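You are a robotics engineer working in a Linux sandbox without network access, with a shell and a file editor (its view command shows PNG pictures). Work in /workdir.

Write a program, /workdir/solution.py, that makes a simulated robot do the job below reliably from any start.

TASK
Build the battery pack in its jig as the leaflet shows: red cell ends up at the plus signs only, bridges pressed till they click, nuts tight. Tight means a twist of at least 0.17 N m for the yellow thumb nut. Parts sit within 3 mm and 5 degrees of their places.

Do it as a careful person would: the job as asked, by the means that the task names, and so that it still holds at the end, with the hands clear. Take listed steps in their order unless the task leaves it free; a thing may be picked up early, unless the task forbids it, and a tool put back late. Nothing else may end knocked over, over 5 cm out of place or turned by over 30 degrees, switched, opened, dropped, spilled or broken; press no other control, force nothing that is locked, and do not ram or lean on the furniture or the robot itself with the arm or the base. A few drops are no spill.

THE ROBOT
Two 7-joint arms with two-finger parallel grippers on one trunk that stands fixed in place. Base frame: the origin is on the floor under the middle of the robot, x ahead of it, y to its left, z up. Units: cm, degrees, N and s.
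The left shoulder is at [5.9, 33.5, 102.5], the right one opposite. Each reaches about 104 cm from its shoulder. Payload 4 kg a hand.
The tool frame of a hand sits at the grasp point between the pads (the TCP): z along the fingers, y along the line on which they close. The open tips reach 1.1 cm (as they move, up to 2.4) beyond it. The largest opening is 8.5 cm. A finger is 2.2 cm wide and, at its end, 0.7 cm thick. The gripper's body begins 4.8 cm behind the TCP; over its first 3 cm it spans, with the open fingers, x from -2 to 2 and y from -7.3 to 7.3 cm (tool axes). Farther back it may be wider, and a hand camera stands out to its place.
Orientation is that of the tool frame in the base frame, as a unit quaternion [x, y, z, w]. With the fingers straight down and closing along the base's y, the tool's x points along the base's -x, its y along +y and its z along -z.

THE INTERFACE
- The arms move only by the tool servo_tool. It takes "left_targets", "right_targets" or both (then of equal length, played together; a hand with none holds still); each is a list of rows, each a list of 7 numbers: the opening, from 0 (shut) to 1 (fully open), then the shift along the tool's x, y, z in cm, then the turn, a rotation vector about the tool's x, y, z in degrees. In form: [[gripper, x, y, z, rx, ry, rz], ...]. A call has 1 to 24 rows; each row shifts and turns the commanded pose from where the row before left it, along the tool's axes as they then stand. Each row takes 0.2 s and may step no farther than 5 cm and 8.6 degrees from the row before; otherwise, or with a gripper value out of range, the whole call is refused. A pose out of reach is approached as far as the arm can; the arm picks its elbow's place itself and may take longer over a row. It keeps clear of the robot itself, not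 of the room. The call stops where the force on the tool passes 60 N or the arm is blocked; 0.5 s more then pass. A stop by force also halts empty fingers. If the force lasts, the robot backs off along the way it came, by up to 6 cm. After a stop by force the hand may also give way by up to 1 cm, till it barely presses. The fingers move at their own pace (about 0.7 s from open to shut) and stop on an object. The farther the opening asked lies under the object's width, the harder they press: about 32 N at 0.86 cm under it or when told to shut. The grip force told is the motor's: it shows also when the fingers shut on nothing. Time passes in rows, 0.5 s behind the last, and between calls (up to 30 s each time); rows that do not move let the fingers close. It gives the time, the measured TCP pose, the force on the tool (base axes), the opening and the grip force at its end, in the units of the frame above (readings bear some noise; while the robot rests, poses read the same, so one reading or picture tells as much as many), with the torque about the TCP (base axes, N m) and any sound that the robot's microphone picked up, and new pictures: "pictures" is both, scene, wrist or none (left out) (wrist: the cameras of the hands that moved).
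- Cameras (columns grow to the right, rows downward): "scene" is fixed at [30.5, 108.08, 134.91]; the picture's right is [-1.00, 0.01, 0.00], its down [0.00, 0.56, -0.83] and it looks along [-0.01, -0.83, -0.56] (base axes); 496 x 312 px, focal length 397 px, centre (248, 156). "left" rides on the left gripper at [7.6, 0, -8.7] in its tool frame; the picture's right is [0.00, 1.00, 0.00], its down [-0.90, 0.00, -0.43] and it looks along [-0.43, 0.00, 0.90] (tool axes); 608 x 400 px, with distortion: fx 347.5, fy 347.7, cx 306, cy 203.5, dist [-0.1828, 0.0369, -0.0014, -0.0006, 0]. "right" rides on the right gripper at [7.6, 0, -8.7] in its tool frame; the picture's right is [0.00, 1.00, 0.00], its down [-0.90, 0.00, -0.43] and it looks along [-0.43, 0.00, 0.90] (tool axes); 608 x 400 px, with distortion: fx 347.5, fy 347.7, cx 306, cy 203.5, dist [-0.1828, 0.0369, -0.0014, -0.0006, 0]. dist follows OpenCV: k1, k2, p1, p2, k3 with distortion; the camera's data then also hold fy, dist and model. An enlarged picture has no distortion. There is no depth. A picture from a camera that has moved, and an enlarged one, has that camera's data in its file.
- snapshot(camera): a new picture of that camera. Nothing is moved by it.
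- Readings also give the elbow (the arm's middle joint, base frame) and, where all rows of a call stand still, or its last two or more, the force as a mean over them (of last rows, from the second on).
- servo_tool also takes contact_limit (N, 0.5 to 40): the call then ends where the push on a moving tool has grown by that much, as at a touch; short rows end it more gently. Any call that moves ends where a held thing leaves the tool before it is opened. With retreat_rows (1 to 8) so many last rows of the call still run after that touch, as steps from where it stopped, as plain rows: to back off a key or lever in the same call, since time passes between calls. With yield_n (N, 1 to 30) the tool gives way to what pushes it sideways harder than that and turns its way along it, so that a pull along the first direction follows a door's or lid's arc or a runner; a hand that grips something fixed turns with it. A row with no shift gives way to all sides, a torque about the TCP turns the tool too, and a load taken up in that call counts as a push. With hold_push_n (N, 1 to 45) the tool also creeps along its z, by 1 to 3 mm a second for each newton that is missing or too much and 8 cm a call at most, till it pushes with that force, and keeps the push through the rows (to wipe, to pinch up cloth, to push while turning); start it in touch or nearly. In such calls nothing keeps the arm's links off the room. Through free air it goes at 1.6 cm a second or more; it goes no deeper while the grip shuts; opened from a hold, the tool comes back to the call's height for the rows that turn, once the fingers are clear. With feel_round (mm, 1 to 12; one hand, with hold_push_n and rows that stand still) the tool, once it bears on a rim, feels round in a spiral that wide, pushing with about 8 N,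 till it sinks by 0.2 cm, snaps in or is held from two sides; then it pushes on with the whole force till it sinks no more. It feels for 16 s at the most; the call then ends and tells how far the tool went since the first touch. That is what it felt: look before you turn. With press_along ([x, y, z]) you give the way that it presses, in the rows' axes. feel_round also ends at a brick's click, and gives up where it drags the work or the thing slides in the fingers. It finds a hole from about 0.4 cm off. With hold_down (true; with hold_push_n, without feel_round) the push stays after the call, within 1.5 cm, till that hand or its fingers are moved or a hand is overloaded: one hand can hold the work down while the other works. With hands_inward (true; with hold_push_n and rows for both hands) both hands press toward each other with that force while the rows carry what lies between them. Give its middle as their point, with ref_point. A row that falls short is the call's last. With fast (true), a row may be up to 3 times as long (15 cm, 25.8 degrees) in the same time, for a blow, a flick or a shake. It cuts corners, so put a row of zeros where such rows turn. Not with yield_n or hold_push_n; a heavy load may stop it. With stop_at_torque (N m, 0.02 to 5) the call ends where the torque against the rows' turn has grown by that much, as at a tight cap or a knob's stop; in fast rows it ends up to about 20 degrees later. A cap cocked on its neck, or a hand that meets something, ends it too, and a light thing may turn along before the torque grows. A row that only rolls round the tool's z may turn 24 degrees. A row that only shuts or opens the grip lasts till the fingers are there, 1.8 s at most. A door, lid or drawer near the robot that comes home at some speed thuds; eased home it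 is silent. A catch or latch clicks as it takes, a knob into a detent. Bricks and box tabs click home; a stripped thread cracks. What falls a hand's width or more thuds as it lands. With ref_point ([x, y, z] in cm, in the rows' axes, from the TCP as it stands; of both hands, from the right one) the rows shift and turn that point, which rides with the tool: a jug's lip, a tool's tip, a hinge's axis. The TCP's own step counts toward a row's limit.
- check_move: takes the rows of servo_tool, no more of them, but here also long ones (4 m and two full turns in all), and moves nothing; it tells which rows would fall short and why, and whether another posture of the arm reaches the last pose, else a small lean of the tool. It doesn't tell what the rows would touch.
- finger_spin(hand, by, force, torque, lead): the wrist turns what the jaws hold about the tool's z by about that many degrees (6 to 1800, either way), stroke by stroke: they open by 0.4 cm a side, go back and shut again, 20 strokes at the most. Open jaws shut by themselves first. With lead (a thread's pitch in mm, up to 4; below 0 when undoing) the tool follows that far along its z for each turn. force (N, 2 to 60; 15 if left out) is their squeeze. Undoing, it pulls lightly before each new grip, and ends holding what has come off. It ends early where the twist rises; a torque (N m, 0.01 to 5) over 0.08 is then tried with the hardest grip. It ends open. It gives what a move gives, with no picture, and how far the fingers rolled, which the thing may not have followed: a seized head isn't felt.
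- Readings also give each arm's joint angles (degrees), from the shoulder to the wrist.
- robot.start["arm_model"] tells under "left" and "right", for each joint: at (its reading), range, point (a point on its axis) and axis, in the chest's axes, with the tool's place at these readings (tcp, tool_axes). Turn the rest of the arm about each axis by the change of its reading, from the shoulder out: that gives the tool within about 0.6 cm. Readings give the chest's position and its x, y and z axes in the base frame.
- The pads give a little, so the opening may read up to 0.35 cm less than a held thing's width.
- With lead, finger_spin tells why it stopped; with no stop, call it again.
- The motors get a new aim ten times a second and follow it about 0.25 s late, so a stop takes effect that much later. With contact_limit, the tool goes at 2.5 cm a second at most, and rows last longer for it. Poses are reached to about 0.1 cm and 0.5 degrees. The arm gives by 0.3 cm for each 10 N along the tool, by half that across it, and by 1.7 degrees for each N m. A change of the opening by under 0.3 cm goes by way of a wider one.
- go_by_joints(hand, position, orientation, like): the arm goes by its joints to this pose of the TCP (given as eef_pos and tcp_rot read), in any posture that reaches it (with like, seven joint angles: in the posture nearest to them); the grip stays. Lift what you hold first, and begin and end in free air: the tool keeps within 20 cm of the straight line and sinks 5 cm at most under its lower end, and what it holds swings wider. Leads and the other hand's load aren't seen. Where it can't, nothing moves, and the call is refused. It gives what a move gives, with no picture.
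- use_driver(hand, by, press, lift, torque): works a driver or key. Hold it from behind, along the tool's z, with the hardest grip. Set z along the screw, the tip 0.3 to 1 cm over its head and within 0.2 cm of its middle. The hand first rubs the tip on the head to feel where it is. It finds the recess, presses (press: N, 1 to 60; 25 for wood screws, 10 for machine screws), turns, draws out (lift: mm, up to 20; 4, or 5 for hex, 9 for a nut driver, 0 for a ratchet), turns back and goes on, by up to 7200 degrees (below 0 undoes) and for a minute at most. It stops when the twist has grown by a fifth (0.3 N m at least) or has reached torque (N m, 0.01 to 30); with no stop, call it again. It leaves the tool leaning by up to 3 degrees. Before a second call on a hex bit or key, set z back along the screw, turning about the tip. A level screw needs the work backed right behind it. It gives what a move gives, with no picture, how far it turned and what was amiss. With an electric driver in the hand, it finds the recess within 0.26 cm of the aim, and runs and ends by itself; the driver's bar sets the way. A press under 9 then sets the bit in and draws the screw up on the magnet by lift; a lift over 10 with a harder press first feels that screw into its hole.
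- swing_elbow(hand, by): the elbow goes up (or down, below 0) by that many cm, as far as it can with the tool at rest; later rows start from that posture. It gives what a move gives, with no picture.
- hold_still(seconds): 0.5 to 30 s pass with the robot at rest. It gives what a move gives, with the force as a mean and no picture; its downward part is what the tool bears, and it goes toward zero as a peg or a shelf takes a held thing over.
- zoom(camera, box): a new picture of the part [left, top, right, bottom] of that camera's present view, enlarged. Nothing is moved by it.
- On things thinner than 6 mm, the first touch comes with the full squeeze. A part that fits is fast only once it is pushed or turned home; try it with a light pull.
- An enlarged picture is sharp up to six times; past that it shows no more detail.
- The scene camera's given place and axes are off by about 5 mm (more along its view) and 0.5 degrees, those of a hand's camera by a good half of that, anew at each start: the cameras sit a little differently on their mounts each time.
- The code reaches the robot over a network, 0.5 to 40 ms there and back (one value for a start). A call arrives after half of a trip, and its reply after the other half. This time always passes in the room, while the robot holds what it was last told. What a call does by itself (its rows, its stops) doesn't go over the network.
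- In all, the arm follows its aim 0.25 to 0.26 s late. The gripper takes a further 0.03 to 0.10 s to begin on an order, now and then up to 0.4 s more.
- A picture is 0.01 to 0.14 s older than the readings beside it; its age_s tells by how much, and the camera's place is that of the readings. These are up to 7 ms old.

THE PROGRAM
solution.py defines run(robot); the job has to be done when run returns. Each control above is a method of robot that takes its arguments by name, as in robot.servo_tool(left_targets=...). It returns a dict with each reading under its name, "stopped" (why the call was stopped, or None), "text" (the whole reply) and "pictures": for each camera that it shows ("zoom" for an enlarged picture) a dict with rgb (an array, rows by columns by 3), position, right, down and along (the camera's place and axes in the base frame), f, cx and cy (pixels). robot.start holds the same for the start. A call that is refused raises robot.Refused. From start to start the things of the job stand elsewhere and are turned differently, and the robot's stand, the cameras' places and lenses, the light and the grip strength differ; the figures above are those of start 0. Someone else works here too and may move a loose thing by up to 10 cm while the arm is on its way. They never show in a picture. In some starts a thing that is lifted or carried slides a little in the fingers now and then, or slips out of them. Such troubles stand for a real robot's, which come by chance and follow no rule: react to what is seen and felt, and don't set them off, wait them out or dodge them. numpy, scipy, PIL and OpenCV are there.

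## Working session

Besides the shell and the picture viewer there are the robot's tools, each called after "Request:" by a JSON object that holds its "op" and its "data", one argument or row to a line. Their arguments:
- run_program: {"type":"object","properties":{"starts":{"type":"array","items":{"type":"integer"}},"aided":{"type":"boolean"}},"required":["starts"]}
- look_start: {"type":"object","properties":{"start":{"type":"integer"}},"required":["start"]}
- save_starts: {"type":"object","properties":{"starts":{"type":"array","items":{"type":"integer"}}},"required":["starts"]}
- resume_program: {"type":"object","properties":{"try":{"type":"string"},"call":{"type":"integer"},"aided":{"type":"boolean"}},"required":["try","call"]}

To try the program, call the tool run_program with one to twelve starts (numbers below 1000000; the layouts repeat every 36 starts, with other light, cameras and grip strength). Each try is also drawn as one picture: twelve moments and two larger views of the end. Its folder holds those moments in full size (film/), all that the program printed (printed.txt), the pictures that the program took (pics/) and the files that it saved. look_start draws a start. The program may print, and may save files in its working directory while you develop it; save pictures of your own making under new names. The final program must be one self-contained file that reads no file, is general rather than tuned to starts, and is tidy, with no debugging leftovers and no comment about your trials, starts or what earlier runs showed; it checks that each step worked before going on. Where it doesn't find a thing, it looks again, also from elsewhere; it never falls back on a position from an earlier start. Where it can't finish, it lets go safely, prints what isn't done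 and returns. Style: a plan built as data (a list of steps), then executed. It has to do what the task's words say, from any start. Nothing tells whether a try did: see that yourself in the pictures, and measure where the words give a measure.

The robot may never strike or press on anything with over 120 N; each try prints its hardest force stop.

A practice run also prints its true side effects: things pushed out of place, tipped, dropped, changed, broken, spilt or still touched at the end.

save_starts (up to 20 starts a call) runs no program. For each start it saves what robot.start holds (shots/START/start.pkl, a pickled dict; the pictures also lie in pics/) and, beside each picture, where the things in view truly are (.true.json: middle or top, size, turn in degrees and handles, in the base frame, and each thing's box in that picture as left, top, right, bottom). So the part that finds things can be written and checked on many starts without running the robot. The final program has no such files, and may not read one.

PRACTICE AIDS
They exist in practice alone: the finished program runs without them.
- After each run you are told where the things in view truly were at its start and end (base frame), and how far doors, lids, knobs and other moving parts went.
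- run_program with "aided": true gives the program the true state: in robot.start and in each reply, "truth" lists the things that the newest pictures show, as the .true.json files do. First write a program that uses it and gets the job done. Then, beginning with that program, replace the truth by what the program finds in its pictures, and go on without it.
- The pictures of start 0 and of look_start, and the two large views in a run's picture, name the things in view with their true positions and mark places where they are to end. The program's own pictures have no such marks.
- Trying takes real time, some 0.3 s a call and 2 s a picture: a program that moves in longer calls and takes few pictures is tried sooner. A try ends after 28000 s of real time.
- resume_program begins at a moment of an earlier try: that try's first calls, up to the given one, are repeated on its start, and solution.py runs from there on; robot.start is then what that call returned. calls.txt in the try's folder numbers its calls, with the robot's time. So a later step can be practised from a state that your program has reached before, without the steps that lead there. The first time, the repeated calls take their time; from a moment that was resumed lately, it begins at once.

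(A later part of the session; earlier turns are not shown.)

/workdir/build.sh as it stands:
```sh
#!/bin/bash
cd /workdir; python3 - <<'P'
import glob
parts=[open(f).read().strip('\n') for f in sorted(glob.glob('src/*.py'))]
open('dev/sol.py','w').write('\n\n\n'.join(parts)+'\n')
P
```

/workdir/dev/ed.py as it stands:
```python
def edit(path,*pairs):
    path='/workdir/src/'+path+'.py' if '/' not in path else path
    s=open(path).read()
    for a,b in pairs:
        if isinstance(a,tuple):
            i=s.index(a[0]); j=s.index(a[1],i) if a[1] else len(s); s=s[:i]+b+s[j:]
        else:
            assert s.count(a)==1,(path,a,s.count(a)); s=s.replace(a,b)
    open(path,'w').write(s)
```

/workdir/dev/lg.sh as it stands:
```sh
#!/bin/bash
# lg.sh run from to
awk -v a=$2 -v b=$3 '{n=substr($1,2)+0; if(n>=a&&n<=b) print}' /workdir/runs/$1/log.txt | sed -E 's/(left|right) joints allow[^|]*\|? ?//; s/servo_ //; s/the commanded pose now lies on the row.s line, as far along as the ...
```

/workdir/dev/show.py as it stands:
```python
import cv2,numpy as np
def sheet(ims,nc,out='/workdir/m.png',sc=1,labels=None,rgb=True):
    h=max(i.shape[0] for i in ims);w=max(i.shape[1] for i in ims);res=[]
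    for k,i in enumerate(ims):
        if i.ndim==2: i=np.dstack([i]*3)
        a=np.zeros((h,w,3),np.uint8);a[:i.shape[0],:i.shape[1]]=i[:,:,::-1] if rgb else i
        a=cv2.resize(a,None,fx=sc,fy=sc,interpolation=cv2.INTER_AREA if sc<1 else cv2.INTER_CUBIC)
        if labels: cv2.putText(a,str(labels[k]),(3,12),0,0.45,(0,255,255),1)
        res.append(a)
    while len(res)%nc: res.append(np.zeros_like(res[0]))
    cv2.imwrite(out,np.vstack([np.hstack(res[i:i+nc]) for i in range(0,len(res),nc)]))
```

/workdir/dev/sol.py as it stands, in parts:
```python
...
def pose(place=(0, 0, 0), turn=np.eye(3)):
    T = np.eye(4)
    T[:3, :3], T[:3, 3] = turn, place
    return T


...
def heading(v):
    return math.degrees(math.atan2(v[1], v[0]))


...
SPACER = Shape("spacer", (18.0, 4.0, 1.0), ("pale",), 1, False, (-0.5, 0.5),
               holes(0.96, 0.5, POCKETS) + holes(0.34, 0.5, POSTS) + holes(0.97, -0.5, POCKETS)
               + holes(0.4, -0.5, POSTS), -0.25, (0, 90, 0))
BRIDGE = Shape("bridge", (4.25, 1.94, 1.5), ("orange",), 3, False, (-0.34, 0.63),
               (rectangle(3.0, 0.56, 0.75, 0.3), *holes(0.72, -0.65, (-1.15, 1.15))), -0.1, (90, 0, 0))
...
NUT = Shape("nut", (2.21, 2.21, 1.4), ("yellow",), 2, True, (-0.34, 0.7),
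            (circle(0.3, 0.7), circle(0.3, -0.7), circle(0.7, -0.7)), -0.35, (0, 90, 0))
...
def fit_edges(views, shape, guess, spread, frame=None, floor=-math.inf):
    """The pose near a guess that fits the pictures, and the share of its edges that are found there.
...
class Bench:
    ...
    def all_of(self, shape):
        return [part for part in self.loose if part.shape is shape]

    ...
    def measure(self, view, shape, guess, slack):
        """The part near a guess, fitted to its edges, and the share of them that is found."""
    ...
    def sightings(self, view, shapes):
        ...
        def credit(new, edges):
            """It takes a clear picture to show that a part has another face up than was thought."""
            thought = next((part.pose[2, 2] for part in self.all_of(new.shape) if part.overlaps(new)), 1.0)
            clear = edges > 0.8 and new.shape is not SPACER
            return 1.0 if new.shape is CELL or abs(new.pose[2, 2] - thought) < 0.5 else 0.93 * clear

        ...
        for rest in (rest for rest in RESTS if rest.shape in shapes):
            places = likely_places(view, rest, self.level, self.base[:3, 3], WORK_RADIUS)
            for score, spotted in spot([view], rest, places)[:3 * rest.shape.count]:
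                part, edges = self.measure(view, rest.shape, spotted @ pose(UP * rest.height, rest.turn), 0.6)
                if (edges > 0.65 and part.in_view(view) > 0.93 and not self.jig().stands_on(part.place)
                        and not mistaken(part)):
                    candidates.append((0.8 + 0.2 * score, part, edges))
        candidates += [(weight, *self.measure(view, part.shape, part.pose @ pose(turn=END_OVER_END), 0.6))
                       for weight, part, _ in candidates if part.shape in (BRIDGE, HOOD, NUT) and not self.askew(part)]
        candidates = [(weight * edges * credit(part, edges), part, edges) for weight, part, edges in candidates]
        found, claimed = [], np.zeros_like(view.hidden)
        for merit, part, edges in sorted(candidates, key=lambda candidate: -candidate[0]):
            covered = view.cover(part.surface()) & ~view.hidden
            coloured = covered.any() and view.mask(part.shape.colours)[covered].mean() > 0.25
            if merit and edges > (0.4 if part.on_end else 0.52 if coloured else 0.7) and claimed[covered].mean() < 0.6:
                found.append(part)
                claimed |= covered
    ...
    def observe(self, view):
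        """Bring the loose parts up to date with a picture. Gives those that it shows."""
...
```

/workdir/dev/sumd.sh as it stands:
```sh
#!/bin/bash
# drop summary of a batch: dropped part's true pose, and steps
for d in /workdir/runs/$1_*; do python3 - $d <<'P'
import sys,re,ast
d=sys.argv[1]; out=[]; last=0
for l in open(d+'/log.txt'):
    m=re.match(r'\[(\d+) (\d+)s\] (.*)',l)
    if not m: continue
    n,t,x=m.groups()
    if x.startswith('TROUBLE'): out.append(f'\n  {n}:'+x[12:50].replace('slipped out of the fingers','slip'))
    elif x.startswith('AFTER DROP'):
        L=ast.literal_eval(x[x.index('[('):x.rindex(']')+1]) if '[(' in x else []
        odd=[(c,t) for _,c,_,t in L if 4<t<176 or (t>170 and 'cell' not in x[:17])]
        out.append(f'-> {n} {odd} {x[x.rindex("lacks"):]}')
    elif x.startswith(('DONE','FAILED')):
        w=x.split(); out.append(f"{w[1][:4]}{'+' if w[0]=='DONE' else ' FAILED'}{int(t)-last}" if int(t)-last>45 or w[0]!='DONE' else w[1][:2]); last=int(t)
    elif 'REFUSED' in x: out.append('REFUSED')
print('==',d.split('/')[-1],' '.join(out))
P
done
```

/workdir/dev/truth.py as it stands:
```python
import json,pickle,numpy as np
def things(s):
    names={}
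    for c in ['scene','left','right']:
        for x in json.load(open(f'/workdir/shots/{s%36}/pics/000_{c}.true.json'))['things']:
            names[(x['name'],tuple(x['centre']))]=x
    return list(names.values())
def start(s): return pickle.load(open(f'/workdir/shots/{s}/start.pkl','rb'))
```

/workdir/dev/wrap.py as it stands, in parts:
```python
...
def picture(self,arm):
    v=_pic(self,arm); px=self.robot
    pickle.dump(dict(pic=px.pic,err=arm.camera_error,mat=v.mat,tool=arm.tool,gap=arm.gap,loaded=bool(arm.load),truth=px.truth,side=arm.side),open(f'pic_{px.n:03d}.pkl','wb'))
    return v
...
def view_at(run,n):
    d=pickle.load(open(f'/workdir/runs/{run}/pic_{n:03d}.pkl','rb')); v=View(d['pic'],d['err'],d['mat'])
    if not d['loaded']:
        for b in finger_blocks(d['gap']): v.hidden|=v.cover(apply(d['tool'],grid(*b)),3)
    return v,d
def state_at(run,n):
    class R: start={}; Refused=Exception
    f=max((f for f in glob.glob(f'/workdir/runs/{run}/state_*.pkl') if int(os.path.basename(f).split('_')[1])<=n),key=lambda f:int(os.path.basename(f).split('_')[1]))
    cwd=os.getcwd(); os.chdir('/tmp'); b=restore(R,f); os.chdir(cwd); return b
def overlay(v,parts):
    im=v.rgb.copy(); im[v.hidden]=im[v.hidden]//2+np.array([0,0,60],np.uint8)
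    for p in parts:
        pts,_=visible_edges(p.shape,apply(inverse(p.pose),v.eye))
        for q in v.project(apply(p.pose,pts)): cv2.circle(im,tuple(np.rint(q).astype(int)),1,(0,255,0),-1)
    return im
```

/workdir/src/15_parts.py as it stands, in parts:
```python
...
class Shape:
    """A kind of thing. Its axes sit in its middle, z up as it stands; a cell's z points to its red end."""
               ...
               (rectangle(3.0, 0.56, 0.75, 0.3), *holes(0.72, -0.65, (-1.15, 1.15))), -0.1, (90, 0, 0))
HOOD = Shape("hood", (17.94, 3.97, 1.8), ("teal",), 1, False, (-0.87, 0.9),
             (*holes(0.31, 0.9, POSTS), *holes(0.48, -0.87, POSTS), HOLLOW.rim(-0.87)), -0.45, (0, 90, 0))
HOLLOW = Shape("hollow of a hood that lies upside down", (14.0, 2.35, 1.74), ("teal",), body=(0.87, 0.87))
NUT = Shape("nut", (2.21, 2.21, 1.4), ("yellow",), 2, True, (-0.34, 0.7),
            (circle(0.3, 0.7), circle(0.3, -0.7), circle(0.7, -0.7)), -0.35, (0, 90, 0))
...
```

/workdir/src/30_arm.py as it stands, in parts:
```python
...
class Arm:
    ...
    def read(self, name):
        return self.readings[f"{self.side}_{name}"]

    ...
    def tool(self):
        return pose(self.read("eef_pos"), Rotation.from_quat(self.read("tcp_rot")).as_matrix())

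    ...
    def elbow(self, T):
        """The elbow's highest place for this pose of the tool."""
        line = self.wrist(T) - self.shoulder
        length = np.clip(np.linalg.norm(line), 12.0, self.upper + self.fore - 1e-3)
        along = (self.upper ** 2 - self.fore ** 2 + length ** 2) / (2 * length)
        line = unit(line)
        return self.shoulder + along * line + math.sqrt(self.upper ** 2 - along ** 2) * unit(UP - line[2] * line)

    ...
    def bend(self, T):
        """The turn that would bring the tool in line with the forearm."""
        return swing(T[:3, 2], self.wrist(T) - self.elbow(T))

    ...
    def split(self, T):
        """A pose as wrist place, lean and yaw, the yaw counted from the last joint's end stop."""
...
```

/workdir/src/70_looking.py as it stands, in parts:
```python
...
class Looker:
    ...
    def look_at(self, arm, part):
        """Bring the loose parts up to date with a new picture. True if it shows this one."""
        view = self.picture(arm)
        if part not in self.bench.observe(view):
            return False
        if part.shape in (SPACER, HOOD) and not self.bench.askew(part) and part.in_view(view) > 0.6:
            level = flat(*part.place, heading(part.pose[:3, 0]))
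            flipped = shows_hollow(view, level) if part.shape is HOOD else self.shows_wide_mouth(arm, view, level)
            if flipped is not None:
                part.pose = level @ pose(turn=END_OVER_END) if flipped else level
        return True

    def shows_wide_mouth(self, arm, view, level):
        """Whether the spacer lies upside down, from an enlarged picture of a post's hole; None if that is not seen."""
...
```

```bash
cd /workdir; python3 - <<'E'
import sys; sys.path.insert(0,'dev')
from ed import edit
edit('15_parts',('''HOLLOW = Shape("hollow of a hood that lies upside down", (14.0, 2.35, 1.74), ("teal",), body=(0.87, 0.87))
''',''),('HOOD = Shape("hood"','''HOLLOW = Shape("hollow of a hood that lies upside down", (14.0, 2.35, 1.74), ("teal",), body=(0.87, 0.87))
HOOD = Shape("hood"'''))
edit('70_looking',('''            flipped = shows_hollow(view, level) if part.shape is HOOD else self.shows_wide_mouth(arm, view, level)
''','''            flipped = (self.shows_wide_mouth(arm, view, level) if part.shape is SPACER
                       else fit_edges([view], HOLLOW, level, (0.1, 0.1, 0, 0, 0, 0))[1] > 0.57)
'''),('"""Bring the loose parts up to date with a new picture. True if it shows this one."""','"""Take a new picture of the loose parts and see which face of this one is up. True if it is there."""'))
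edit('50_bench',('clear = edges > 0.8 and new.shape is not SPACER','clear = edges > 0.8 and new.shape not in (SPACER, HOOD)'),
('if part.shape in (BRIDGE, HOOD, NUT) and not','if part.shape in (BRIDGE, NUT) and not'))
E
./build.sh; cat > /tmp/bend.py <<'E'
import sys; sys.path.insert(0,'/workdir/dev')
from wrap import *
for run in ('051_start245','051_start248','051_start244'):
  for fn in sorted(glob.glob(f'runs/{run}/state_*_trouble.pkl'),key=lambda f:int(f.split('_')[2]))[:4]:
    n=int(fn.split('_')[2]); f=state_at(run,n)
    for a in f.arms:
        if np.linalg.norm(a.aim[:3,3]-a.park[:3,3])>5:
            print(run,n,a.side,a.tool[:3,3],'bend model %.0f'%np.linalg.norm(a.bend(a.tool)),'limit',a.bend_limit,'joints',np.round(a.read('joint angles')),'elbow off',a.read('elbow')-a.elbow(a.tool))
E
python3 /tmp/bend.py
```

```text
051_start245 206 right [ 53.3  -16.48  93.56] bend model 118 limit 113.0 joints [ 11.  62. -10.  37.  -3. 117. -20.] elbow off [ 0.85 -2.37 -0.22]
051_start245 211 right [ 53.3  -16.75  93.3 ] bend model 118 limit 113.0 joints [ 10.  62. -15.  37.   1. 117. -22.] elbow off [ 0.94 -3.1  -0.52]
051_start245 227 right [ 29.77 -15.21  98.13] bend model 91 limit 113.0 joints [  9.  29. -20.  95.  -8.  90. -28.] elbow off [ 2.37 -4.8  -0.62]
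051_start245 241 right [ 51.36 -16.04  96.35] bend model 118 limit 113.0 joints [  8.  59. -20.  41.   2. 118. -25.] elbow off [ 1.09 -4.19 -0.58]
051_start248 207 left [ 56.46  19.58 100.06] bend model 118 limit 113.0 joints [  8.  56. -14.  33.   4. 118. -20.] elbow off [ 0.52  2.94 -0.08]
051_start248 210 left [ 56.39  19.55 100.02] bend model 117 limit 113.0 joints [  9.  55. -10.  34.   0. 117. -19.] elbow off [ 0.27  1.89 -0.17]
051_start248 213 left [56.56 19.51 99.81] bend model 118 limit 113.0 joints [  8.  56. -14.  33.   4. 118. -21.] elbow off [ 0.78  2.9  -0.49]
051_start248 216 left [56.24 19.46 99.95] bend model 117 limit 113.0 joints [  9.  55. -10.  34.   0. 117. -19.] elbow off [ 0.75  2.26 -0.33]
051_start244 261 left [51.11  5.56 88.49] bend model 59 limit 113.0 joints [ 48.  40.  30.  84. -21.  62. -90.] elbow off [-3.41 -6.59 -0.89]
051_start244 329 left [49.66 11.94 94.79] bend model 114 limit 113.0 joints [ 17.  57.  -5.  45.  -9. 113. -23.] elbow off [0.57 1.49 0.07]
051_start244 345 left [ 48.07   2.72 105.91] bend model 120 limit 113.0 joints [ 57.  52.  28.  36.   8. 117.  54.] elbow off [-2.72 -2.67 -0.65]
051_start244 578 left [61.62 -2.99 88.32] bend model 79 limit 113.0 joints [ 33.  57.   0.  44.   0.  79. 102.] elbow off [0.19 0.69 0.12]
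```

```bash
cd /workdir; python3 dev/lint.py 2>&1 | tail; cat solution.py
```

```text
UNDEFINED top x
UNDEFINED top y
UNDEFINED top angle
UNDEFINED top z
unknown attrs set()
long lines []
import sys; sys.path.insert(0,'/workdir/dev')
from facetest import run
```

Request:
{"op": "run_program", "data": {
  "starts": [245,248,243,250,252,253],
  "aided": true
}}

```text
start 245: the program ran to its end; ended at 803 s after 527 calls; force stops 0; side effects: none; picture: runs/052_start245/film.png
truly, at the start (base frame, cm): purple cell middle [72.2, 20.9, 77.2], turned -152.0 degrees; purple cell middle [68.2, 15.2, 77.8], turned -135.0 degrees; purple cell middle [66.7, 2.3, 77.4], turned -140.0 degrees; purple cell middle [64.3, 11.2, 77.8], turned -135.0 degrees; purple cell middle [61.8, -1.7, 77.4], turned -44.0 degrees; purple cell middle [62.3, 9.3, 77.8], turned -135.0 degrees; cell spacer middle [34.3, -9.4, 74.7], turned -132.0 degrees; pack hood middle [43.8, -10.9, 75.1], turned -145.0 degrees; link bridge middle [74.3, 13.0, 74.9], turned -32.0 degrees; link bridge middle [81.3, 9.2, 74.9], turned 62.0 degrees; link bridge middle [89.0, 4.6, 74.7], turned 69.0 degrees; yellow thumb nut middle [43.7, -21.4, 74.9], turned -73.0 degrees; yellow thumb nut middle [70.0, -14.2, 74.9], turned -87.0 degrees; pack base middle [61.5, -9.9, 79.9], turned -135.0 degrees; leaflet middle [77.0, -31.6, 87.5], turned -140.0 degrees
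truly, at the end (base frame, cm): purple cell middle [65.6, -5.8, 78.5], turned 76.0 degrees; cell spacer middle [61.6, -9.9, 81.7], turned -135.0 degrees; pack hood middle [61.6, -9.8, 83.1], turned 45.0 degrees; yellow thumb nut middle [43.7, -21.4, 74.9], turned -73.0 degrees; yellow thumb nut middle [70.0, -14.2, 74.9], turned -87.0 degrees; pack base middle [61.5, -9.9, 79.9], turned -135.0 degrees; leaflet middle [77.0, -31.6, 87.5], turned -140.0 degrees
flip 6 True 226
flip 10 True 453
[('acer', [61.6, -9.9, 81.7], -135.0, 0)] [('hood', [61.6, -9.8, 83.1], 45.0, 0)]

start 248: the program ran to its end; ended at 650 s after 386 calls; force stops 0; side effects: pack comb on the floor; picture: runs/052_start248/film.png
truly, at the start (base frame, cm): purple cell middle [65.1, 30.5, 77.4], turned 108.0 degrees; purple cell middle [71.8, 25.8, 77.8], turned -135.0 degrees; purple cell middle [67.4, 13.0, 77.4], turned 70.0 degrees; purple cell middle [67.8, 21.8, 77.8], turned -135.0 degrees; purple cell middle [58.6, 15.1, 77.4], turned -33.0 degrees; purple cell middle [65.8, 19.9, 77.8], turned -135.0 degrees; cell spacer middle [54.4, 20.2, 74.7], turned 50.0 degrees; pack hood middle [54.1, 2.9, 75.1], turned -128.0 degrees; link bridge middle [72.6, 16.8, 74.9], turned -19.0 degrees; link bridge middle [78.4, 10.6, 74.9], turned 4.0 degrees; link bridge middle [83.8, 3.2, 74.9], turned -90.0 degrees; yellow thumb nut middle [47.2, -12.8, 74.9], turned -139.0 degrees; yellow thumb nut middle [41.2, -8.9, 74.9], turned -30.0 degrees; pack base middle [65.1, 0.7, 79.9], turned -135.0 degrees
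truly, at the end (base frame, cm): purple cell middle [62.6, -1.7, 78.5], turned 78.0 degrees; purple cell middle [61.0, -3.4, 78.5], turned -165.0 degrees; purple cell middle [69.2, 4.7, 78.5], turned 129.0 degrees; purple cell middle [64.2, -0.2, 78.5], turned -150.0 degrees; purple cell middle [65.9, 1.5, 78.5], turned -48.0 degrees; purple cell middle [67.5, 3.1, 78.5], turned -135.0 degrees; cell spacer middle [27.0, 35.4, 0.5], turned 4.0 degrees; pack hood middle [54.1, 2.9, 75.1], turned -128.0 degrees; link bridge middle [72.6, 16.8, 74.9], turned -19.0 degrees; link bridge middle [78.4, 10.6, 74.9], turned 4.0 degrees; link bridge middle [83.8, 3.2, 74.9], turned -90.0 degrees; yellow thumb nut middle [47.2, -12.8, 74.9], turned -139.0 degrees; yellow thumb nut middle [41.2, -8.9, 74.9], turned -30.0 degrees; pack base middle [65.1, 0.7, 79.9], turned -135.0 degrees
Trouble: no spacer is to be found.
ABORT
flip 6 False 299
Trouble: no spacer is to be found.
ABORT
FAILED 6
[('acer', [27.0, 35.4, 0.5], 4.0, 180)] [('hood', [54.1, 2.9, 75.1], -128.0, 0)]

start 243: the program ran to its end; ended at 775 s after 524 calls; force stops 0; side effects: none; picture: runs/052_start243/film.png
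truly, at the start (base frame, cm): purple cell middle [42.0, 26.5, 77.2], turned 78.0 degrees; purple cell middle [37.5, 19.0, 77.8], turned -90.0 degrees; purple cell middle [53.9, 12.2, 77.4], turned 42.0 degrees; purple cell middle [37.5, 13.4, 77.8], turned -90.0 degrees; purple cell middle [28.4, 0.1, 77.4], turned 91.0 degrees; purple cell middle [37.5, 10.6, 77.8], turned -90.0 degrees; cell spacer middle [30.1, -17.6, 74.7], turned 114.0 degrees; pack hood middle [39.8, -12.6, 75.1], turned -92.0 degrees; link bridge middle [49.4, 13.2, 74.9], turned -84.0 degrees; link bridge middle [58.7, 6.8, 74.9], turned -19.0 degrees; link bridge middle [53.9, 23.4, 74.9], turned -87.0 degrees; yellow thumb nut middle [59.4, -14.2, 74.9], turned 70.0 degrees; yellow thumb nut middle [61.7, -24.7, 74.9], turned 74.0 degrees; pack base middle [50.5, -3.5, 79.9], turned -90.0 degrees; leaflet middle [80.0, -4.5, 87.5], turned -86.0 degrees
truly, at the end (base frame, cm): cell spacer middle [50.5, -3.6, 81.7], turned -90.0 degrees; pack hood middle [50.5, -3.5, 83.1], turned -90.0 degrees; yellow thumb nut middle [59.4, -14.2, 74.9], turned 70.0 degrees; yellow thumb nut middle [61.7, -24.7, 74.9], turned 74.0 degrees; pack base middle [50.5, -3.5, 79.9], turned -90.0 degrees; leaflet middle [80.0, -4.5, 87.5], turned -86.0 degrees
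flip 6 True 242
flip 10 True 429
[('acer', [50.5, -3.6, 81.7], -90.0, 0)] [('hood', [50.5, -3.5, 83.1], -90.0, 0)]

start 250: the program ran to its end; ended at 1019 s after 690 calls; force stops 0; side effects: none; picture: runs/052_start250/film.png
truly, at the start (base frame, cm): purple cell middle [62.7, 16.7, 77.8], turned -135.0 degrees; purple cell middle [64.7, 18.7, 77.8], turned -135.0 degrees; purple cell middle [56.7, 5.5, 77.4], turned 86.0 degrees; purple cell middle [60.7, 14.8, 77.8], turned -135.0 degrees; purple cell middle [47.0, 6.7, 77.4], turned 110.0 degrees; purple cell middle [58.8, 12.8, 77.8], turned -135.0 degrees; cell spacer middle [35.4, -5.0, 74.7], turned -167.0 degrees; pack hood middle [52.8, 19.2, 75.1], turned -150.0 degrees; link bridge middle [65.2, 10.1, 74.9], turned -164.0 degrees; link bridge middle [77.4, 16.8, 74.7], turned 0.0 degrees; link bridge middle [67.5, -9.0, 74.9], turned 176.0 degrees; yellow thumb nut middle [40.6, -16.3, 74.9], turned -48.0 degrees; yellow thumb nut middle [57.7, -24.9, 74.9], turned 5.0 degrees; pack base middle [58.0, -6.4, 79.9], turned -135.0 degrees; leaflet middle [75.6, -28.9, 87.5], turned -131.0 degrees
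truly, at the end (base frame, cm): purple cell middle [55.5, -8.8, 78.5], turned -169.0 degrees; purple cell middle [54.0, -10.4, 78.5], turned 171.0 degrees; purple cell middle [57.2, -7.2, 78.5], turned -147.0 degrees; cell spacer middle [58.0, -6.4, 81.7], turned -135.0 degrees; pack hood middle [58.0, -6.3, 83.1], turned -135.0 degrees; yellow thumb nut middle [40.6, -16.3, 74.9], turned -48.0 degrees; yellow thumb nut middle [57.7, -24.9, 74.9], turned 5.0 degrees; pack base middle [58.0, -6.3, 79.9], turned -135.0 degrees; leaflet middle [75.6, -28.9, 87.5], turned -131.0 degrees
Trouble: the cell slipped out of the fingers.
flip 6 True 251
Trouble: the spacer did not stay in its place.
Trouble: the spacer slipped out of the fingers.
Trouble: the spacer slipped out of the fingers.
flip 10 True 589
Trouble: the hood slipped out of the fingers.
[('acer', [58.0, -6.4, 81.7], -135.0, 0)] [('hood', [58.0, -6.3, 83.1], -135.0, 0)]

start 252: the program crashed; ended at 815 s after 535 calls; force stops 0; side effects: none; picture: runs/052_start252/film.png
truly, at the start (base frame, cm): purple cell middle [24.1, 52.9, 77.4], turned 81.0 degrees; purple cell middle [32.5, 54.0, 77.8], turned -90.0 degrees; purple cell middle [26.8, 40.6, 77.4], turned 17.0 degrees; purple cell middle [32.5, 48.4, 77.8], turned -90.0 degrees; purple cell middle [35.6, 42.1, 77.4], turned -64.0 degrees; purple cell middle [32.5, 45.6, 77.8], turned -90.0 degrees; cell spacer middle [23.4, 17.4, 74.7], turned 86.0 degrees; pack hood middle [34.2, 18.2, 75.1], turned -78.0 degrees; link bridge middle [42.3, 47.9, 74.9], turned -52.0 degrees; link bridge middle [45.2, 56.2, 74.9], turned 50.0 degrees; link bridge middle [50.7, 58.3, 74.9], turned 95.0 degrees; yellow thumb nut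 middle [43.8, 15.3, 74.9], turned 175.0 degrees; yellow thumb nut middle [48.1, 10.3, 74.9], turned 61.0 degrees; amplifier board middle [54.9, 85.5, 77.3], turned -90.0 degrees; pack base middle [45.5, 31.5, 79.9], turned -90.0 degrees; dome tweeter middle [63.5, 86.5, 75.3], turned -90.0 degrees
truly, at the end (base frame, cm): purple cell middle [45.5, 25.7, 78.5], turned -120.0 degrees; cell spacer middle [45.5, 31.5, 81.7], turned -90.0 degrees; pack hood middle [37.4, 44.9, 75.1], turned 88.0 degrees; link bridge middle [45.5, 36.1, 82.6], turned -90.0 degrees; link bridge middle [45.5, 31.5, 82.6], turned 90.0 degrees; yellow thumb nut middle [43.7, 15.2, 74.9], turned 175.0 degrees; yellow thumb nut middle [48.1, 10.3, 74.9], turned 61.0 degrees; pack base middle [45.5, 31.5, 79.9], turned -90.0 degrees; brown return box left back ear middle [40.5, -77.8, 74.1], turned to 0.0 degrees (shut 90.0, open 0.0); brown return box left side middle [29.3, -77.8, 74.1], turned to 0.0 degrees (shut 90.0, open 0.0); leaflet middle [74.3, 28.9, 87.5], turned -100.0 degrees; brown return box left front ear middle [18.1, -77.8, 74.1], turned to -0.0 degrees (shut 90.0, open 0.0); brown return box back wall middle [40.6, -90.5, 74.1], turned to -0.0 degrees (shut 90.0, open 0.0); brown return box middle [29.3, -90.5, 74.1], turned -90.0 degrees
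truly, parts that move: brown return box left back ear turns from 90 (shut) to 0 (open) degrees: 0 at the start, 0 to 0 on the way, 0 at the end; brown return box left side turns from 90 (shut) to 0 (open) degrees: 0 at the start, 0 to 0 on the way, 0 at the end; brown return box left front ear turns from 90 (shut) to 0 (open) degrees: -0 at the start, -0 to -0 on the way, -0 at the end; brown return box left lid wing turns from 90 (shut) to 0 (open) degrees: 0 at the start, 0 to 0 on the way, 0 at the end; brown return box back wall turns from 90 (shut) to 0 (open) degrees: -0 at the start, -0 to -0 on the way, -0 at the end
flip 6 True 235
Trouble: the spacer slipped out of the fingers.
Trouble: the right hand fell short: out of reach.
Trouble: it found no way there; nothing moved.
Trouble: the hood slipped out of the fingers.
Trouble: the hood slipped out of the fingers.
Traceback (most recent call last):
  File "/workdir/dev/facetest.py", line 38, in run
    if i in (6,10): print('flip',i,sol.persist(f,flip,PLAN[i]),px.n)
                                   ~~~~~~~~~~~^^^^^^^^^^^^^^^^
  File "/workdir/dev/wrap.py", line 84, in persist
    try: ok=_persist(f,action,*a)
            ~~~~~~~~^^^^^^^^^^^^^
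  File "/workdir/dev/sol.py", line 2082, in persist
    action(fitter, *arguments)
    ~~~~~~^^^^^^^^^^^^^^^^^^^^
  File "/workdir/dev/facetest.py", line 29, in flip
    f.way=way=f.approach(fake); f.take(way); goal=f.put(way,way.seat); f.let_go(way.arm,way.part.shape); f.bench.note_rest(way.part.shape,goal)
                                ~~~~~~^^^^^
  File "/workdir/dev/facetest.py", line 16, in take
    _take(self,way)
    ~~~~~^^^^^^^^^^
  File "/workdir/dev/sol.py", line 1817, in take
    if not -0.5 < arm.gap - way.width < 0.6:
                            ^^^^^^^^^
AttributeError: 'Shove' object has no attribute 'width'

start 253: the program ran to its end; ended at 806 s after 531 calls; force stops 0; side effects: none; picture: runs/052_start253/film.png
truly, at the start (base frame, cm): purple cell middle [61.5, 21.3, 77.4], turned 24.0 degrees; purple cell middle [71.8, 18.7, 77.8], turned -135.0 degrees; purple cell middle [58.5, 16.6, 77.4], turned -57.0 degrees; purple cell middle [67.8, 14.8, 77.8], turned -135.0 degrees; purple cell middle [62.4, 0.3, 77.4], turned 47.0 degrees; purple cell middle [65.8, 12.8, 77.8], turned -135.0 degrees; cell spacer middle [39.1, -6.0, 74.7], turned -129.0 degrees; pack hood middle [52.3, 0.6, 75.1], turned -52.0 degrees; link bridge middle [81.2, 7.1, 74.9], turned -32.0 degrees; link bridge middle [78.1, 12.6, 74.9], turned -121.0 degrees; link bridge middle [90.9, 11.1, 74.7], turned 33.0 degrees; yellow thumb nut middle [51.0, -16.7, 74.9], turned 2.0 degrees; yellow thumb nut middle [56.2, -20.8, 74.9], turned -139.0 degrees; pack base middle [65.1, -6.4, 79.9], turned -135.0 degrees
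truly, at the end (base frame, cm): purple cell middle [62.6, -8.8, 78.5], turned 24.0 degrees; purple cell middle [61.0, -10.4, 78.5], turned -149.0 degrees; purple cell middle [65.9, -5.6, 78.5], turned -42.0 degrees; purple cell middle [64.3, -7.1, 78.5], turned -150.0 degrees; purple cell middle [69.2, -2.3, 78.5], turned 167.0 degrees; purple cell middle [67.5, -3.9, 78.5], turned -135.0 degrees; cell spacer middle [65.1, -6.4, 81.7], turned -135.0 degrees; pack hood middle [65.1, -6.4, 83.1], turned 45.0 degrees; link bridge middle [65.1, -6.4, 82.6], turned -135.0 degrees; link bridge middle [61.8, -9.6, 82.6], turned 45.0 degrees; yellow thumb nut middle [51.0, -16.7, 74.9], turned 2.0 degrees; yellow thumb nut middle [56.2, -20.8, 74.9], turned -139.0 degrees; pack base middle [65.1, -6.4, 79.9], turned -135.0 degrees; leaflet middle [79.8, -19.5, 87.5], turned -128.0 degrees
flip 6 True 224
flip 10 True 457
[('acer', [65.1, -6.4, 81.7], -135.0, 0)] [('hood', [65.1, -6.4, 83.1], 45.0, 0)]
```

```bash
cd /workdir; dev/sumd.sh 052; grep -n "TOOK\|LETGO\|TROUBLE\|FLIPPED" runs/052_start248/log.txt | sed -n 13,30p | cut -c1-220
```

```text
== 052_start243 prep+64 0 1 2 3 4 5 6+105 6+108 7 8 9 10+68 10+153
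== 052_start245 prep+68 0 1 2 3 4 5 6+80 6+113 7 8+57 9+58 10+68 10+127
== 052_start248 prep+75 0+47 1 2 3 4 5 
  299:pacer is to be found 6 FAILED216 
  386:pacer is to be found 6 FAILED165
== 052_start250 prep+65 0 1 2 3 4 
  167:cell slip -> 185 [] lacks 0 5+73 6+66 
  290:spacer did not stay in its place -> 306 [([56.3, -8.1, 81.3], 172)] lacks 0 
  344:spacer slip -> 364 [([46.3, -2.3, 74.7], 180)] lacks 0 
  428:spacer slip -> 447 [] lacks 0 6+306 7 8 9 10+83 
  604:hood slip -> 624 [([46.4, 3.2, 75.1], 180)] lacks 0 10+160
== 052_start252 prep+70 0 1 2 3 4 5 6+93 
  297:spacer slip -> 316 [([56.0, 31.8, 74.7], 180)] lacks 0 6+225 7 8 9 
  472:right hand fell short: out of reach REFUSED REFUSED 
  474:ound no way there; nothing moved 
  476:hood slip -> 495 [([39.2, 41.1, 75.4], 5)] lacks 0 
  506:hood slip -> 524 [] lacks 0
== 052_start253 prep+64 0 1 2 3 4 5 6+64 6+127 7 8+58 9+56 10+79 10+129
194:[192 295s]    TOOK spacer zz 1.00 -> [56.   16.   83.24] zz 0.00
207:[203 311s]    LETGO [('acer', [53.5, 16.1, 83.0], -4.0, 106)]
277:[299 485s] TROUBLE no spacer is to be found
343:[386 650s] TROUBLE no spacer is to be found
```

```bash
cd /workdir; dev/lg.sh 052_start248 186 212; echo; dev/lg.sh 052_start250 252 292 | grep -v FACE | cut -c1-200
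```

```text
[187 288s] approach>follow_part>look_at snapshot right pic 46
[188 288s] approach>follow_part>look_at>shows_wide_mouth zoom right pic 47
[188 288s] FACE true 0 scale 43 inc 58 [0.78,0.84,0.91,0.88,0.54,0.47,0.43,0.4,0.39,0.39,0.36] 
[189 291s] take r 2 [52.13,17.57,77.88] F [0.2,-0.2,-0.1] g 5.34 0.0 
[190 292s] take r 4 {cl: 4} [52.85,18.36,76.83] F [0.2,-0.3,0.0] g 5.34 0.1 
[191 294s] take>grip r 1 [52.84,18.36,76.9] F [0.0,-0.1,-0.6] g 4.03 23.8 
[192 295s] take r 3 [52.87,18.39,79.39] F [-0.5,0.0,0.1] g 4.03 23.5 
[192 295s] TOOK spacer zz 1.00 -> [56. 16. 83.24] zz 0.00
[193 300s] put>travel r 24 [53.8,15.99,93.53] F [0.2,-0.1,-1.1] g 4.03 23.8 
[194 302s] put>travel r 5 [53.81,15.99,88.0] F [0.7,0.4,-0.3] g 4.03 23.9 
[196 303s] put>check_grip snapshot right pic 48
[196 303s] LOAD stay spacer pitch 45 fit [ 0. 0.04 -0.2 ] turn 0.0 e 0.56 true [-0.01 -0.03 -0.08] 90
[196 303s] LOAD slid spacer pitch 45 fit [ 0. 0.04 -0.2 ] turn 0.0 e 0.54 true [-0.01 -0.03 -0.08] 90
[196 303s] LOAD full spacer pitch 45 fit [ 0.05 0.06 -0.04] turn 0.4 e 0.64 true [-0.01 -0.03 -0.08] 90
[197 304s] put r 3 {cl: 4} [53.83,15.99,86.93] F [-0.3,0.9,-0.2] g 4.03 24.4 
[198 305s] put r 2 {cl: 4} [53.88,15.93,86.39] F [-0.3,-0.4,-0.7] g 4.03 24.0 
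[199 307s] put r 10 {cl: 4} [53.82,15.99,85.65] F [-0.3,0.1,1.1] g 4.03 24.3 stopped in row 6 : TOUCH; 
[200 308s] let_go>grip r 1 [53.82,15.98,85.63] F [0.1,0.4,-0.3] g 5.12 0.1 
[201 310s] let_go r 3 [52.37,15.95,87.05] F [0.8,-0.4,0.5] g 5.12 0.2 
[203 311s] snapshot right pic 49
[203 311s] LETGO [(acer,[53.5,16.1,83.0],-4.0,106)]
[204 314s] approach>travel>travel>keep_posture>unwind r 6 [52.29,15.95,107.99] F [0.5,-0.1,-1.2] g 5.12 0.0 heard: thud
[205 326s] approach>travel>travel>keep_posture>unwind>by_joints r go_by_ 0 {position: [35.0,-64.0,108.0],orientation: [0.9205048534524404,-0.39073112848927377,0.0,0.0],like: [-46,16,0,80,0,84,0]} [35.04,-64.02,108.03] F [-0.5,1.0,
[206 327s] approach>travel>travel r 1 [34.95,-63.99,108.02] F [-0.4,0.3,-0.1] g 5.12 0.0 
[207 332s] approach>travel l 20 [60.64,16.04,89.33] F [-0.2,0.3,0.6] g 5.31 0.0 
[209 333s] approach>follow_part>look_at snapshot left pic 50
[210 335s] approach>stock>hunt>tour>view_at>travel l 6 [63.39,13.41,98.04] F [-0.2,0.6,0.0] g 8.48 0.0 
[212 336s] approach>stock>hunt>tour>view_at snapshot left pic 51

[252 371s] approach>travel>keep_posture l swing_ 0 {by: 30} [49.0,-0.06,78.26] F [-0.5,0.8,-0.8] g 5.1 0.1 left hand out of reach,approached as far as the arm can: row 1
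[253 374s] approach>travel l 14 [48.04,-1.82,82.46] F [-0.5,0.7,-0.4] g 5.34 0.2 
[255 375s] approach>follow_part>look_at snapshot left pic 61
[256 375s] approach>follow_part>look_at>shows_wide_mouth zoom left pic 62
[257 375s] approach>follow_part>look_at>shows_wide_mouth zoom left pic 63
[258 378s] approach l 3 {cl: 6} [47.82,-1.96,78.47] F [0.0,0.3,-0.1] g 5.34 0.1 
[260 379s] approach>follow_part>look_at snapshot left pic 64
[261 379s] approach>follow_part>look_at>shows_wide_mouth zoom left pic 65
[262 379s] approach>follow_part>look_at>shows_wide_mouth zoom left pic 66
[263 380s] take l 2 [48.0,-1.96,77.92] F [0.1,-0.3,-0.9] g 5.34 0.0 
[264 382s] take l 3 {cl: 4} [47.99,-1.95,76.6] F [0.9,0.1,-0.7] g 5.34 0.0 
[265 383s] take>grip l 1 [48.0,-1.96,76.64] F [-0.4,-0.3,1.1] g 3.98 21.6 
[266 384s] take l 3 [48.01,-1.98,79.03] F [0.3,-0.5,-0.5] g 3.98 22.4 
[266 384s] TOOK spacer zz 1.00 -> [57.92 -6.32 81.73] zz 1.00
[267 388s] put>travel l 13 [57.85,-6.36,89.46] F [0.4,-0.1,-0.8] g 3.98 22.2 
[269 389s] put>check_grip snapshot left pic 67
[269 389s] LOAD stay spacer pitch 0 fit [ 0. -0.01 -0.03] turn -0.0 e 0.69 true [-2.31 -0.02 -0.04] 180
[269 389s] LOAD slid spacer pitch 0 fit [ 0. -0.01 -0.03] turn -0.0 e 0.68 true [-2.31 -0.02 -0.04] 180
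[269 389s] LOAD full spacer pitch 0 fit [-0.09 -0.01 0.08] turn 0.8 e 0.72 true [-2.31 -0.02 -0.04] 180
[270 390s] put l 3 {cl: 4} [58.02,-6.33,88.45] F [0.8,0.0,0.0] g 3.98 21.7 
[271 391s] put l 2 {cl: 4} [57.96,-6.28,87.72] F [-0.2,0.5,-1.2] g 3.98 21.1 
[272 396s] put l 23 {cl: 4} [57.96,-6.33,83.61] F [-0.3,-0.5,-0.1] g 3.98 21.5 stopped in row 20 : TOUCH; 
[273 396s] let_go>grip l 1 [57.96,-6.32,83.61] F [0.2,0.4,0.0] g 5.07 0.0 
[274 397s] let_go l 2 [58.02,-6.29,85.42] F [-0.4,-0.1,0.1] g 5.07 0.1 
[276 398s] snapshot left pic 68
[276 398s] LETGO [(acer,[56.3,-8.1,81.3],-135.0,172)]
[278 400s] snapshot left pic 69
[278 400s] SEATED 0.66 [-0.06 -0.17 0.13]
[279 401s] seated>views_round>view_at>travel l 5 [55.5,-8.33,95.5] F [0.8,-1.4,0.6] g 8.51 0.1 
[281 402s] seated>views_round>view_at snapshot left pic 70
[281 402s] SEATED 0.57 [-0.02 -0.04 -0.32]
[282 405s] seated>views_round>view_at>travel l 12 [58.29,-8.69,95.87] F [0.3,0.7,-0.2] g 8.51 0.1 
[284 406s] seated>views_round>view_at snapshot left pic 71
[284 406s] SEATED 0.48 [ 0.04 -0.12 -0.33]
[285 409s] seated>views_round>view_at>travel l 10 [61.15,-6.31,95.49] F [-0.5,0.4,0.2] g 8.51 0.0 
[287 410s] seated>views_round>view_at snapshot left pic 72
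[287 410s] SEATED 0.45 [ 0.02 -0.12 -0.03]
[288 413s] seated>views_round>view_at>travel l 12 [58.85,-3.27,95.75] F [0.6,-0.9,-0.3] g 8.51 0.0 
[290 414s] seated>views_round>view_at snapshot left pic 73
[290 414s] SEATED 0.53 [ 0.04 0.16 -0.01]
[290 414s] PRINT Trouble: the spacer did not stay in its place.
[290 414s] TROUBLE the spacer did not stay in its place
[291 417s] recover r hold_s 0 {seconds: 2} [34.91,-63.9,107.75] F [0.4,0.3,0.4] g 2.91 0.1 
[292 421s] recover>hunt>tour>view_at>travel l 16 [61.57,-8.99,98.83] F [0.4,-0.3,0.7] g 8.51 0.0 
```

```bash
cd /workdir; dev/lg.sh 052_start250 214 251 | grep "TOOK\|LETGO\|LOAD stay\|put l\|put r\|take>grip" | cut -c1-170; python3 - <<'E'
import sys; sys.path.insert(0,'/workdir/dev')
from wrap import *
from show import sheet
b=state_at('052_start250',252).bench
p=b.all_of(SPACER)[0]; print(p.place,heading(p.pose[:3,0]),p.sharpness)
ims=[]
for n in (255,260):
    v,d=view_at('052_start250',n); print([t for t in d['truth'] if 'spacer' in t['name']])
    b.observe(v); p=b.all_of(SPACER)[0]; print(p.place,heading(p.pose[:3,0]),p.sharpness)
    print([round(b.measure(v,SPACER,p.pose@pose((s*2.3,0,0)),0.6)[1],2) for s in (-1,0,1)])
    ims.append(overlay(v,[p]))
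sheet(ims,2)
E
```

```text
[218 318s] take>grip l 1 [37.65,-4.5,76.99] F [0.6,-0.2,0.3] g 4.0 22.1 
[219 319s] TOOK spacer zz 1.00 -> [40. -8. 83.23] zz 0.00
[223 328s] LOAD stay spacer pitch 52 fit [-0. -0.02 0.18] turn 0.0 e 0.61 true [-0.01 0.04 -0.04] 89
[224 329s] put l 3 {cl: 4} [37.84,-8.07,86.96] F [0.4,0.3,-1.0] g 4.0 21.6 
[225 330s] put l 2 {cl: 4} [37.71,-8.09,86.43] F [-0.7,-0.8,-0.7] g 4.0 21.8 
[226 332s] put l 10 {cl: 4} [37.74,-7.95,85.51] F [-0.3,-0.3,0.5] g 4.0 21.8 stopped in row 7 : TOUCH; 
[230 335s] LETGO [(acer,[40.0,-8.0,83.2],0.0,90)]
[239 352s] take>grip l 1 [42.07,-7.96,84.12] F [0.2,-0.5,-0.1] g 4.01 21.6 
[240 353s] TOOK spacer zz 0.00 -> [48. -2. 74.73] zz -1.00
[244 361s] LOAD stay spacer pitch 52 fit [-0. 0.05 0.25] turn 0.0 e 0.41 true [-1.68 -0.03 -0.1 ] 177
[245 362s] put l 3 {cl: 4} [48.08,-1.84,77.96] F [0.0,-0.1,-0.1] g 4.01 22.3 
[246 363s] put l 2 {cl: 4} [48.22,-1.73,77.46] F [0.0,0.2,-0.8] g 4.01 21.9 
[247 365s] put l 10 {cl: 4} [48.08,-1.63,76.87] F [0.0,0.4,0.6] g 4.01 21.7 stopped in row 5 : TOUCH; 
[251 368s] LETGO [(acer,[46.8,-3.9,74.7],-120.0,180)]
[48.   -2.   74.73] 59.99999999999999 5.0
[{'name': 'cell spacer', 'centre': [46.8, -3.9, 74.7], 'size': [18.0, 4.0, 1.0], 'yaw': -120.0, 'tilt': 180, 'foot_top_z': [74.2, 75.2]}]
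[47.92 -1.94 74.73] 59.65331658784256 12.27973283115214
[0.9, 0.64, 0.56]
[{'name': 'cell spacer', 'centre': [46.8, -3.9, 74.7], 'size': [18.0, 4.0, 1.0], 'yaw': -120.0, 'tilt': 180, 'foot_top_z': [74.2, 75.2]}]
[47.95 -1.93 74.73] 59.68052367534974 13.795940601594058
[0.94, 0.67, 0.63]
```

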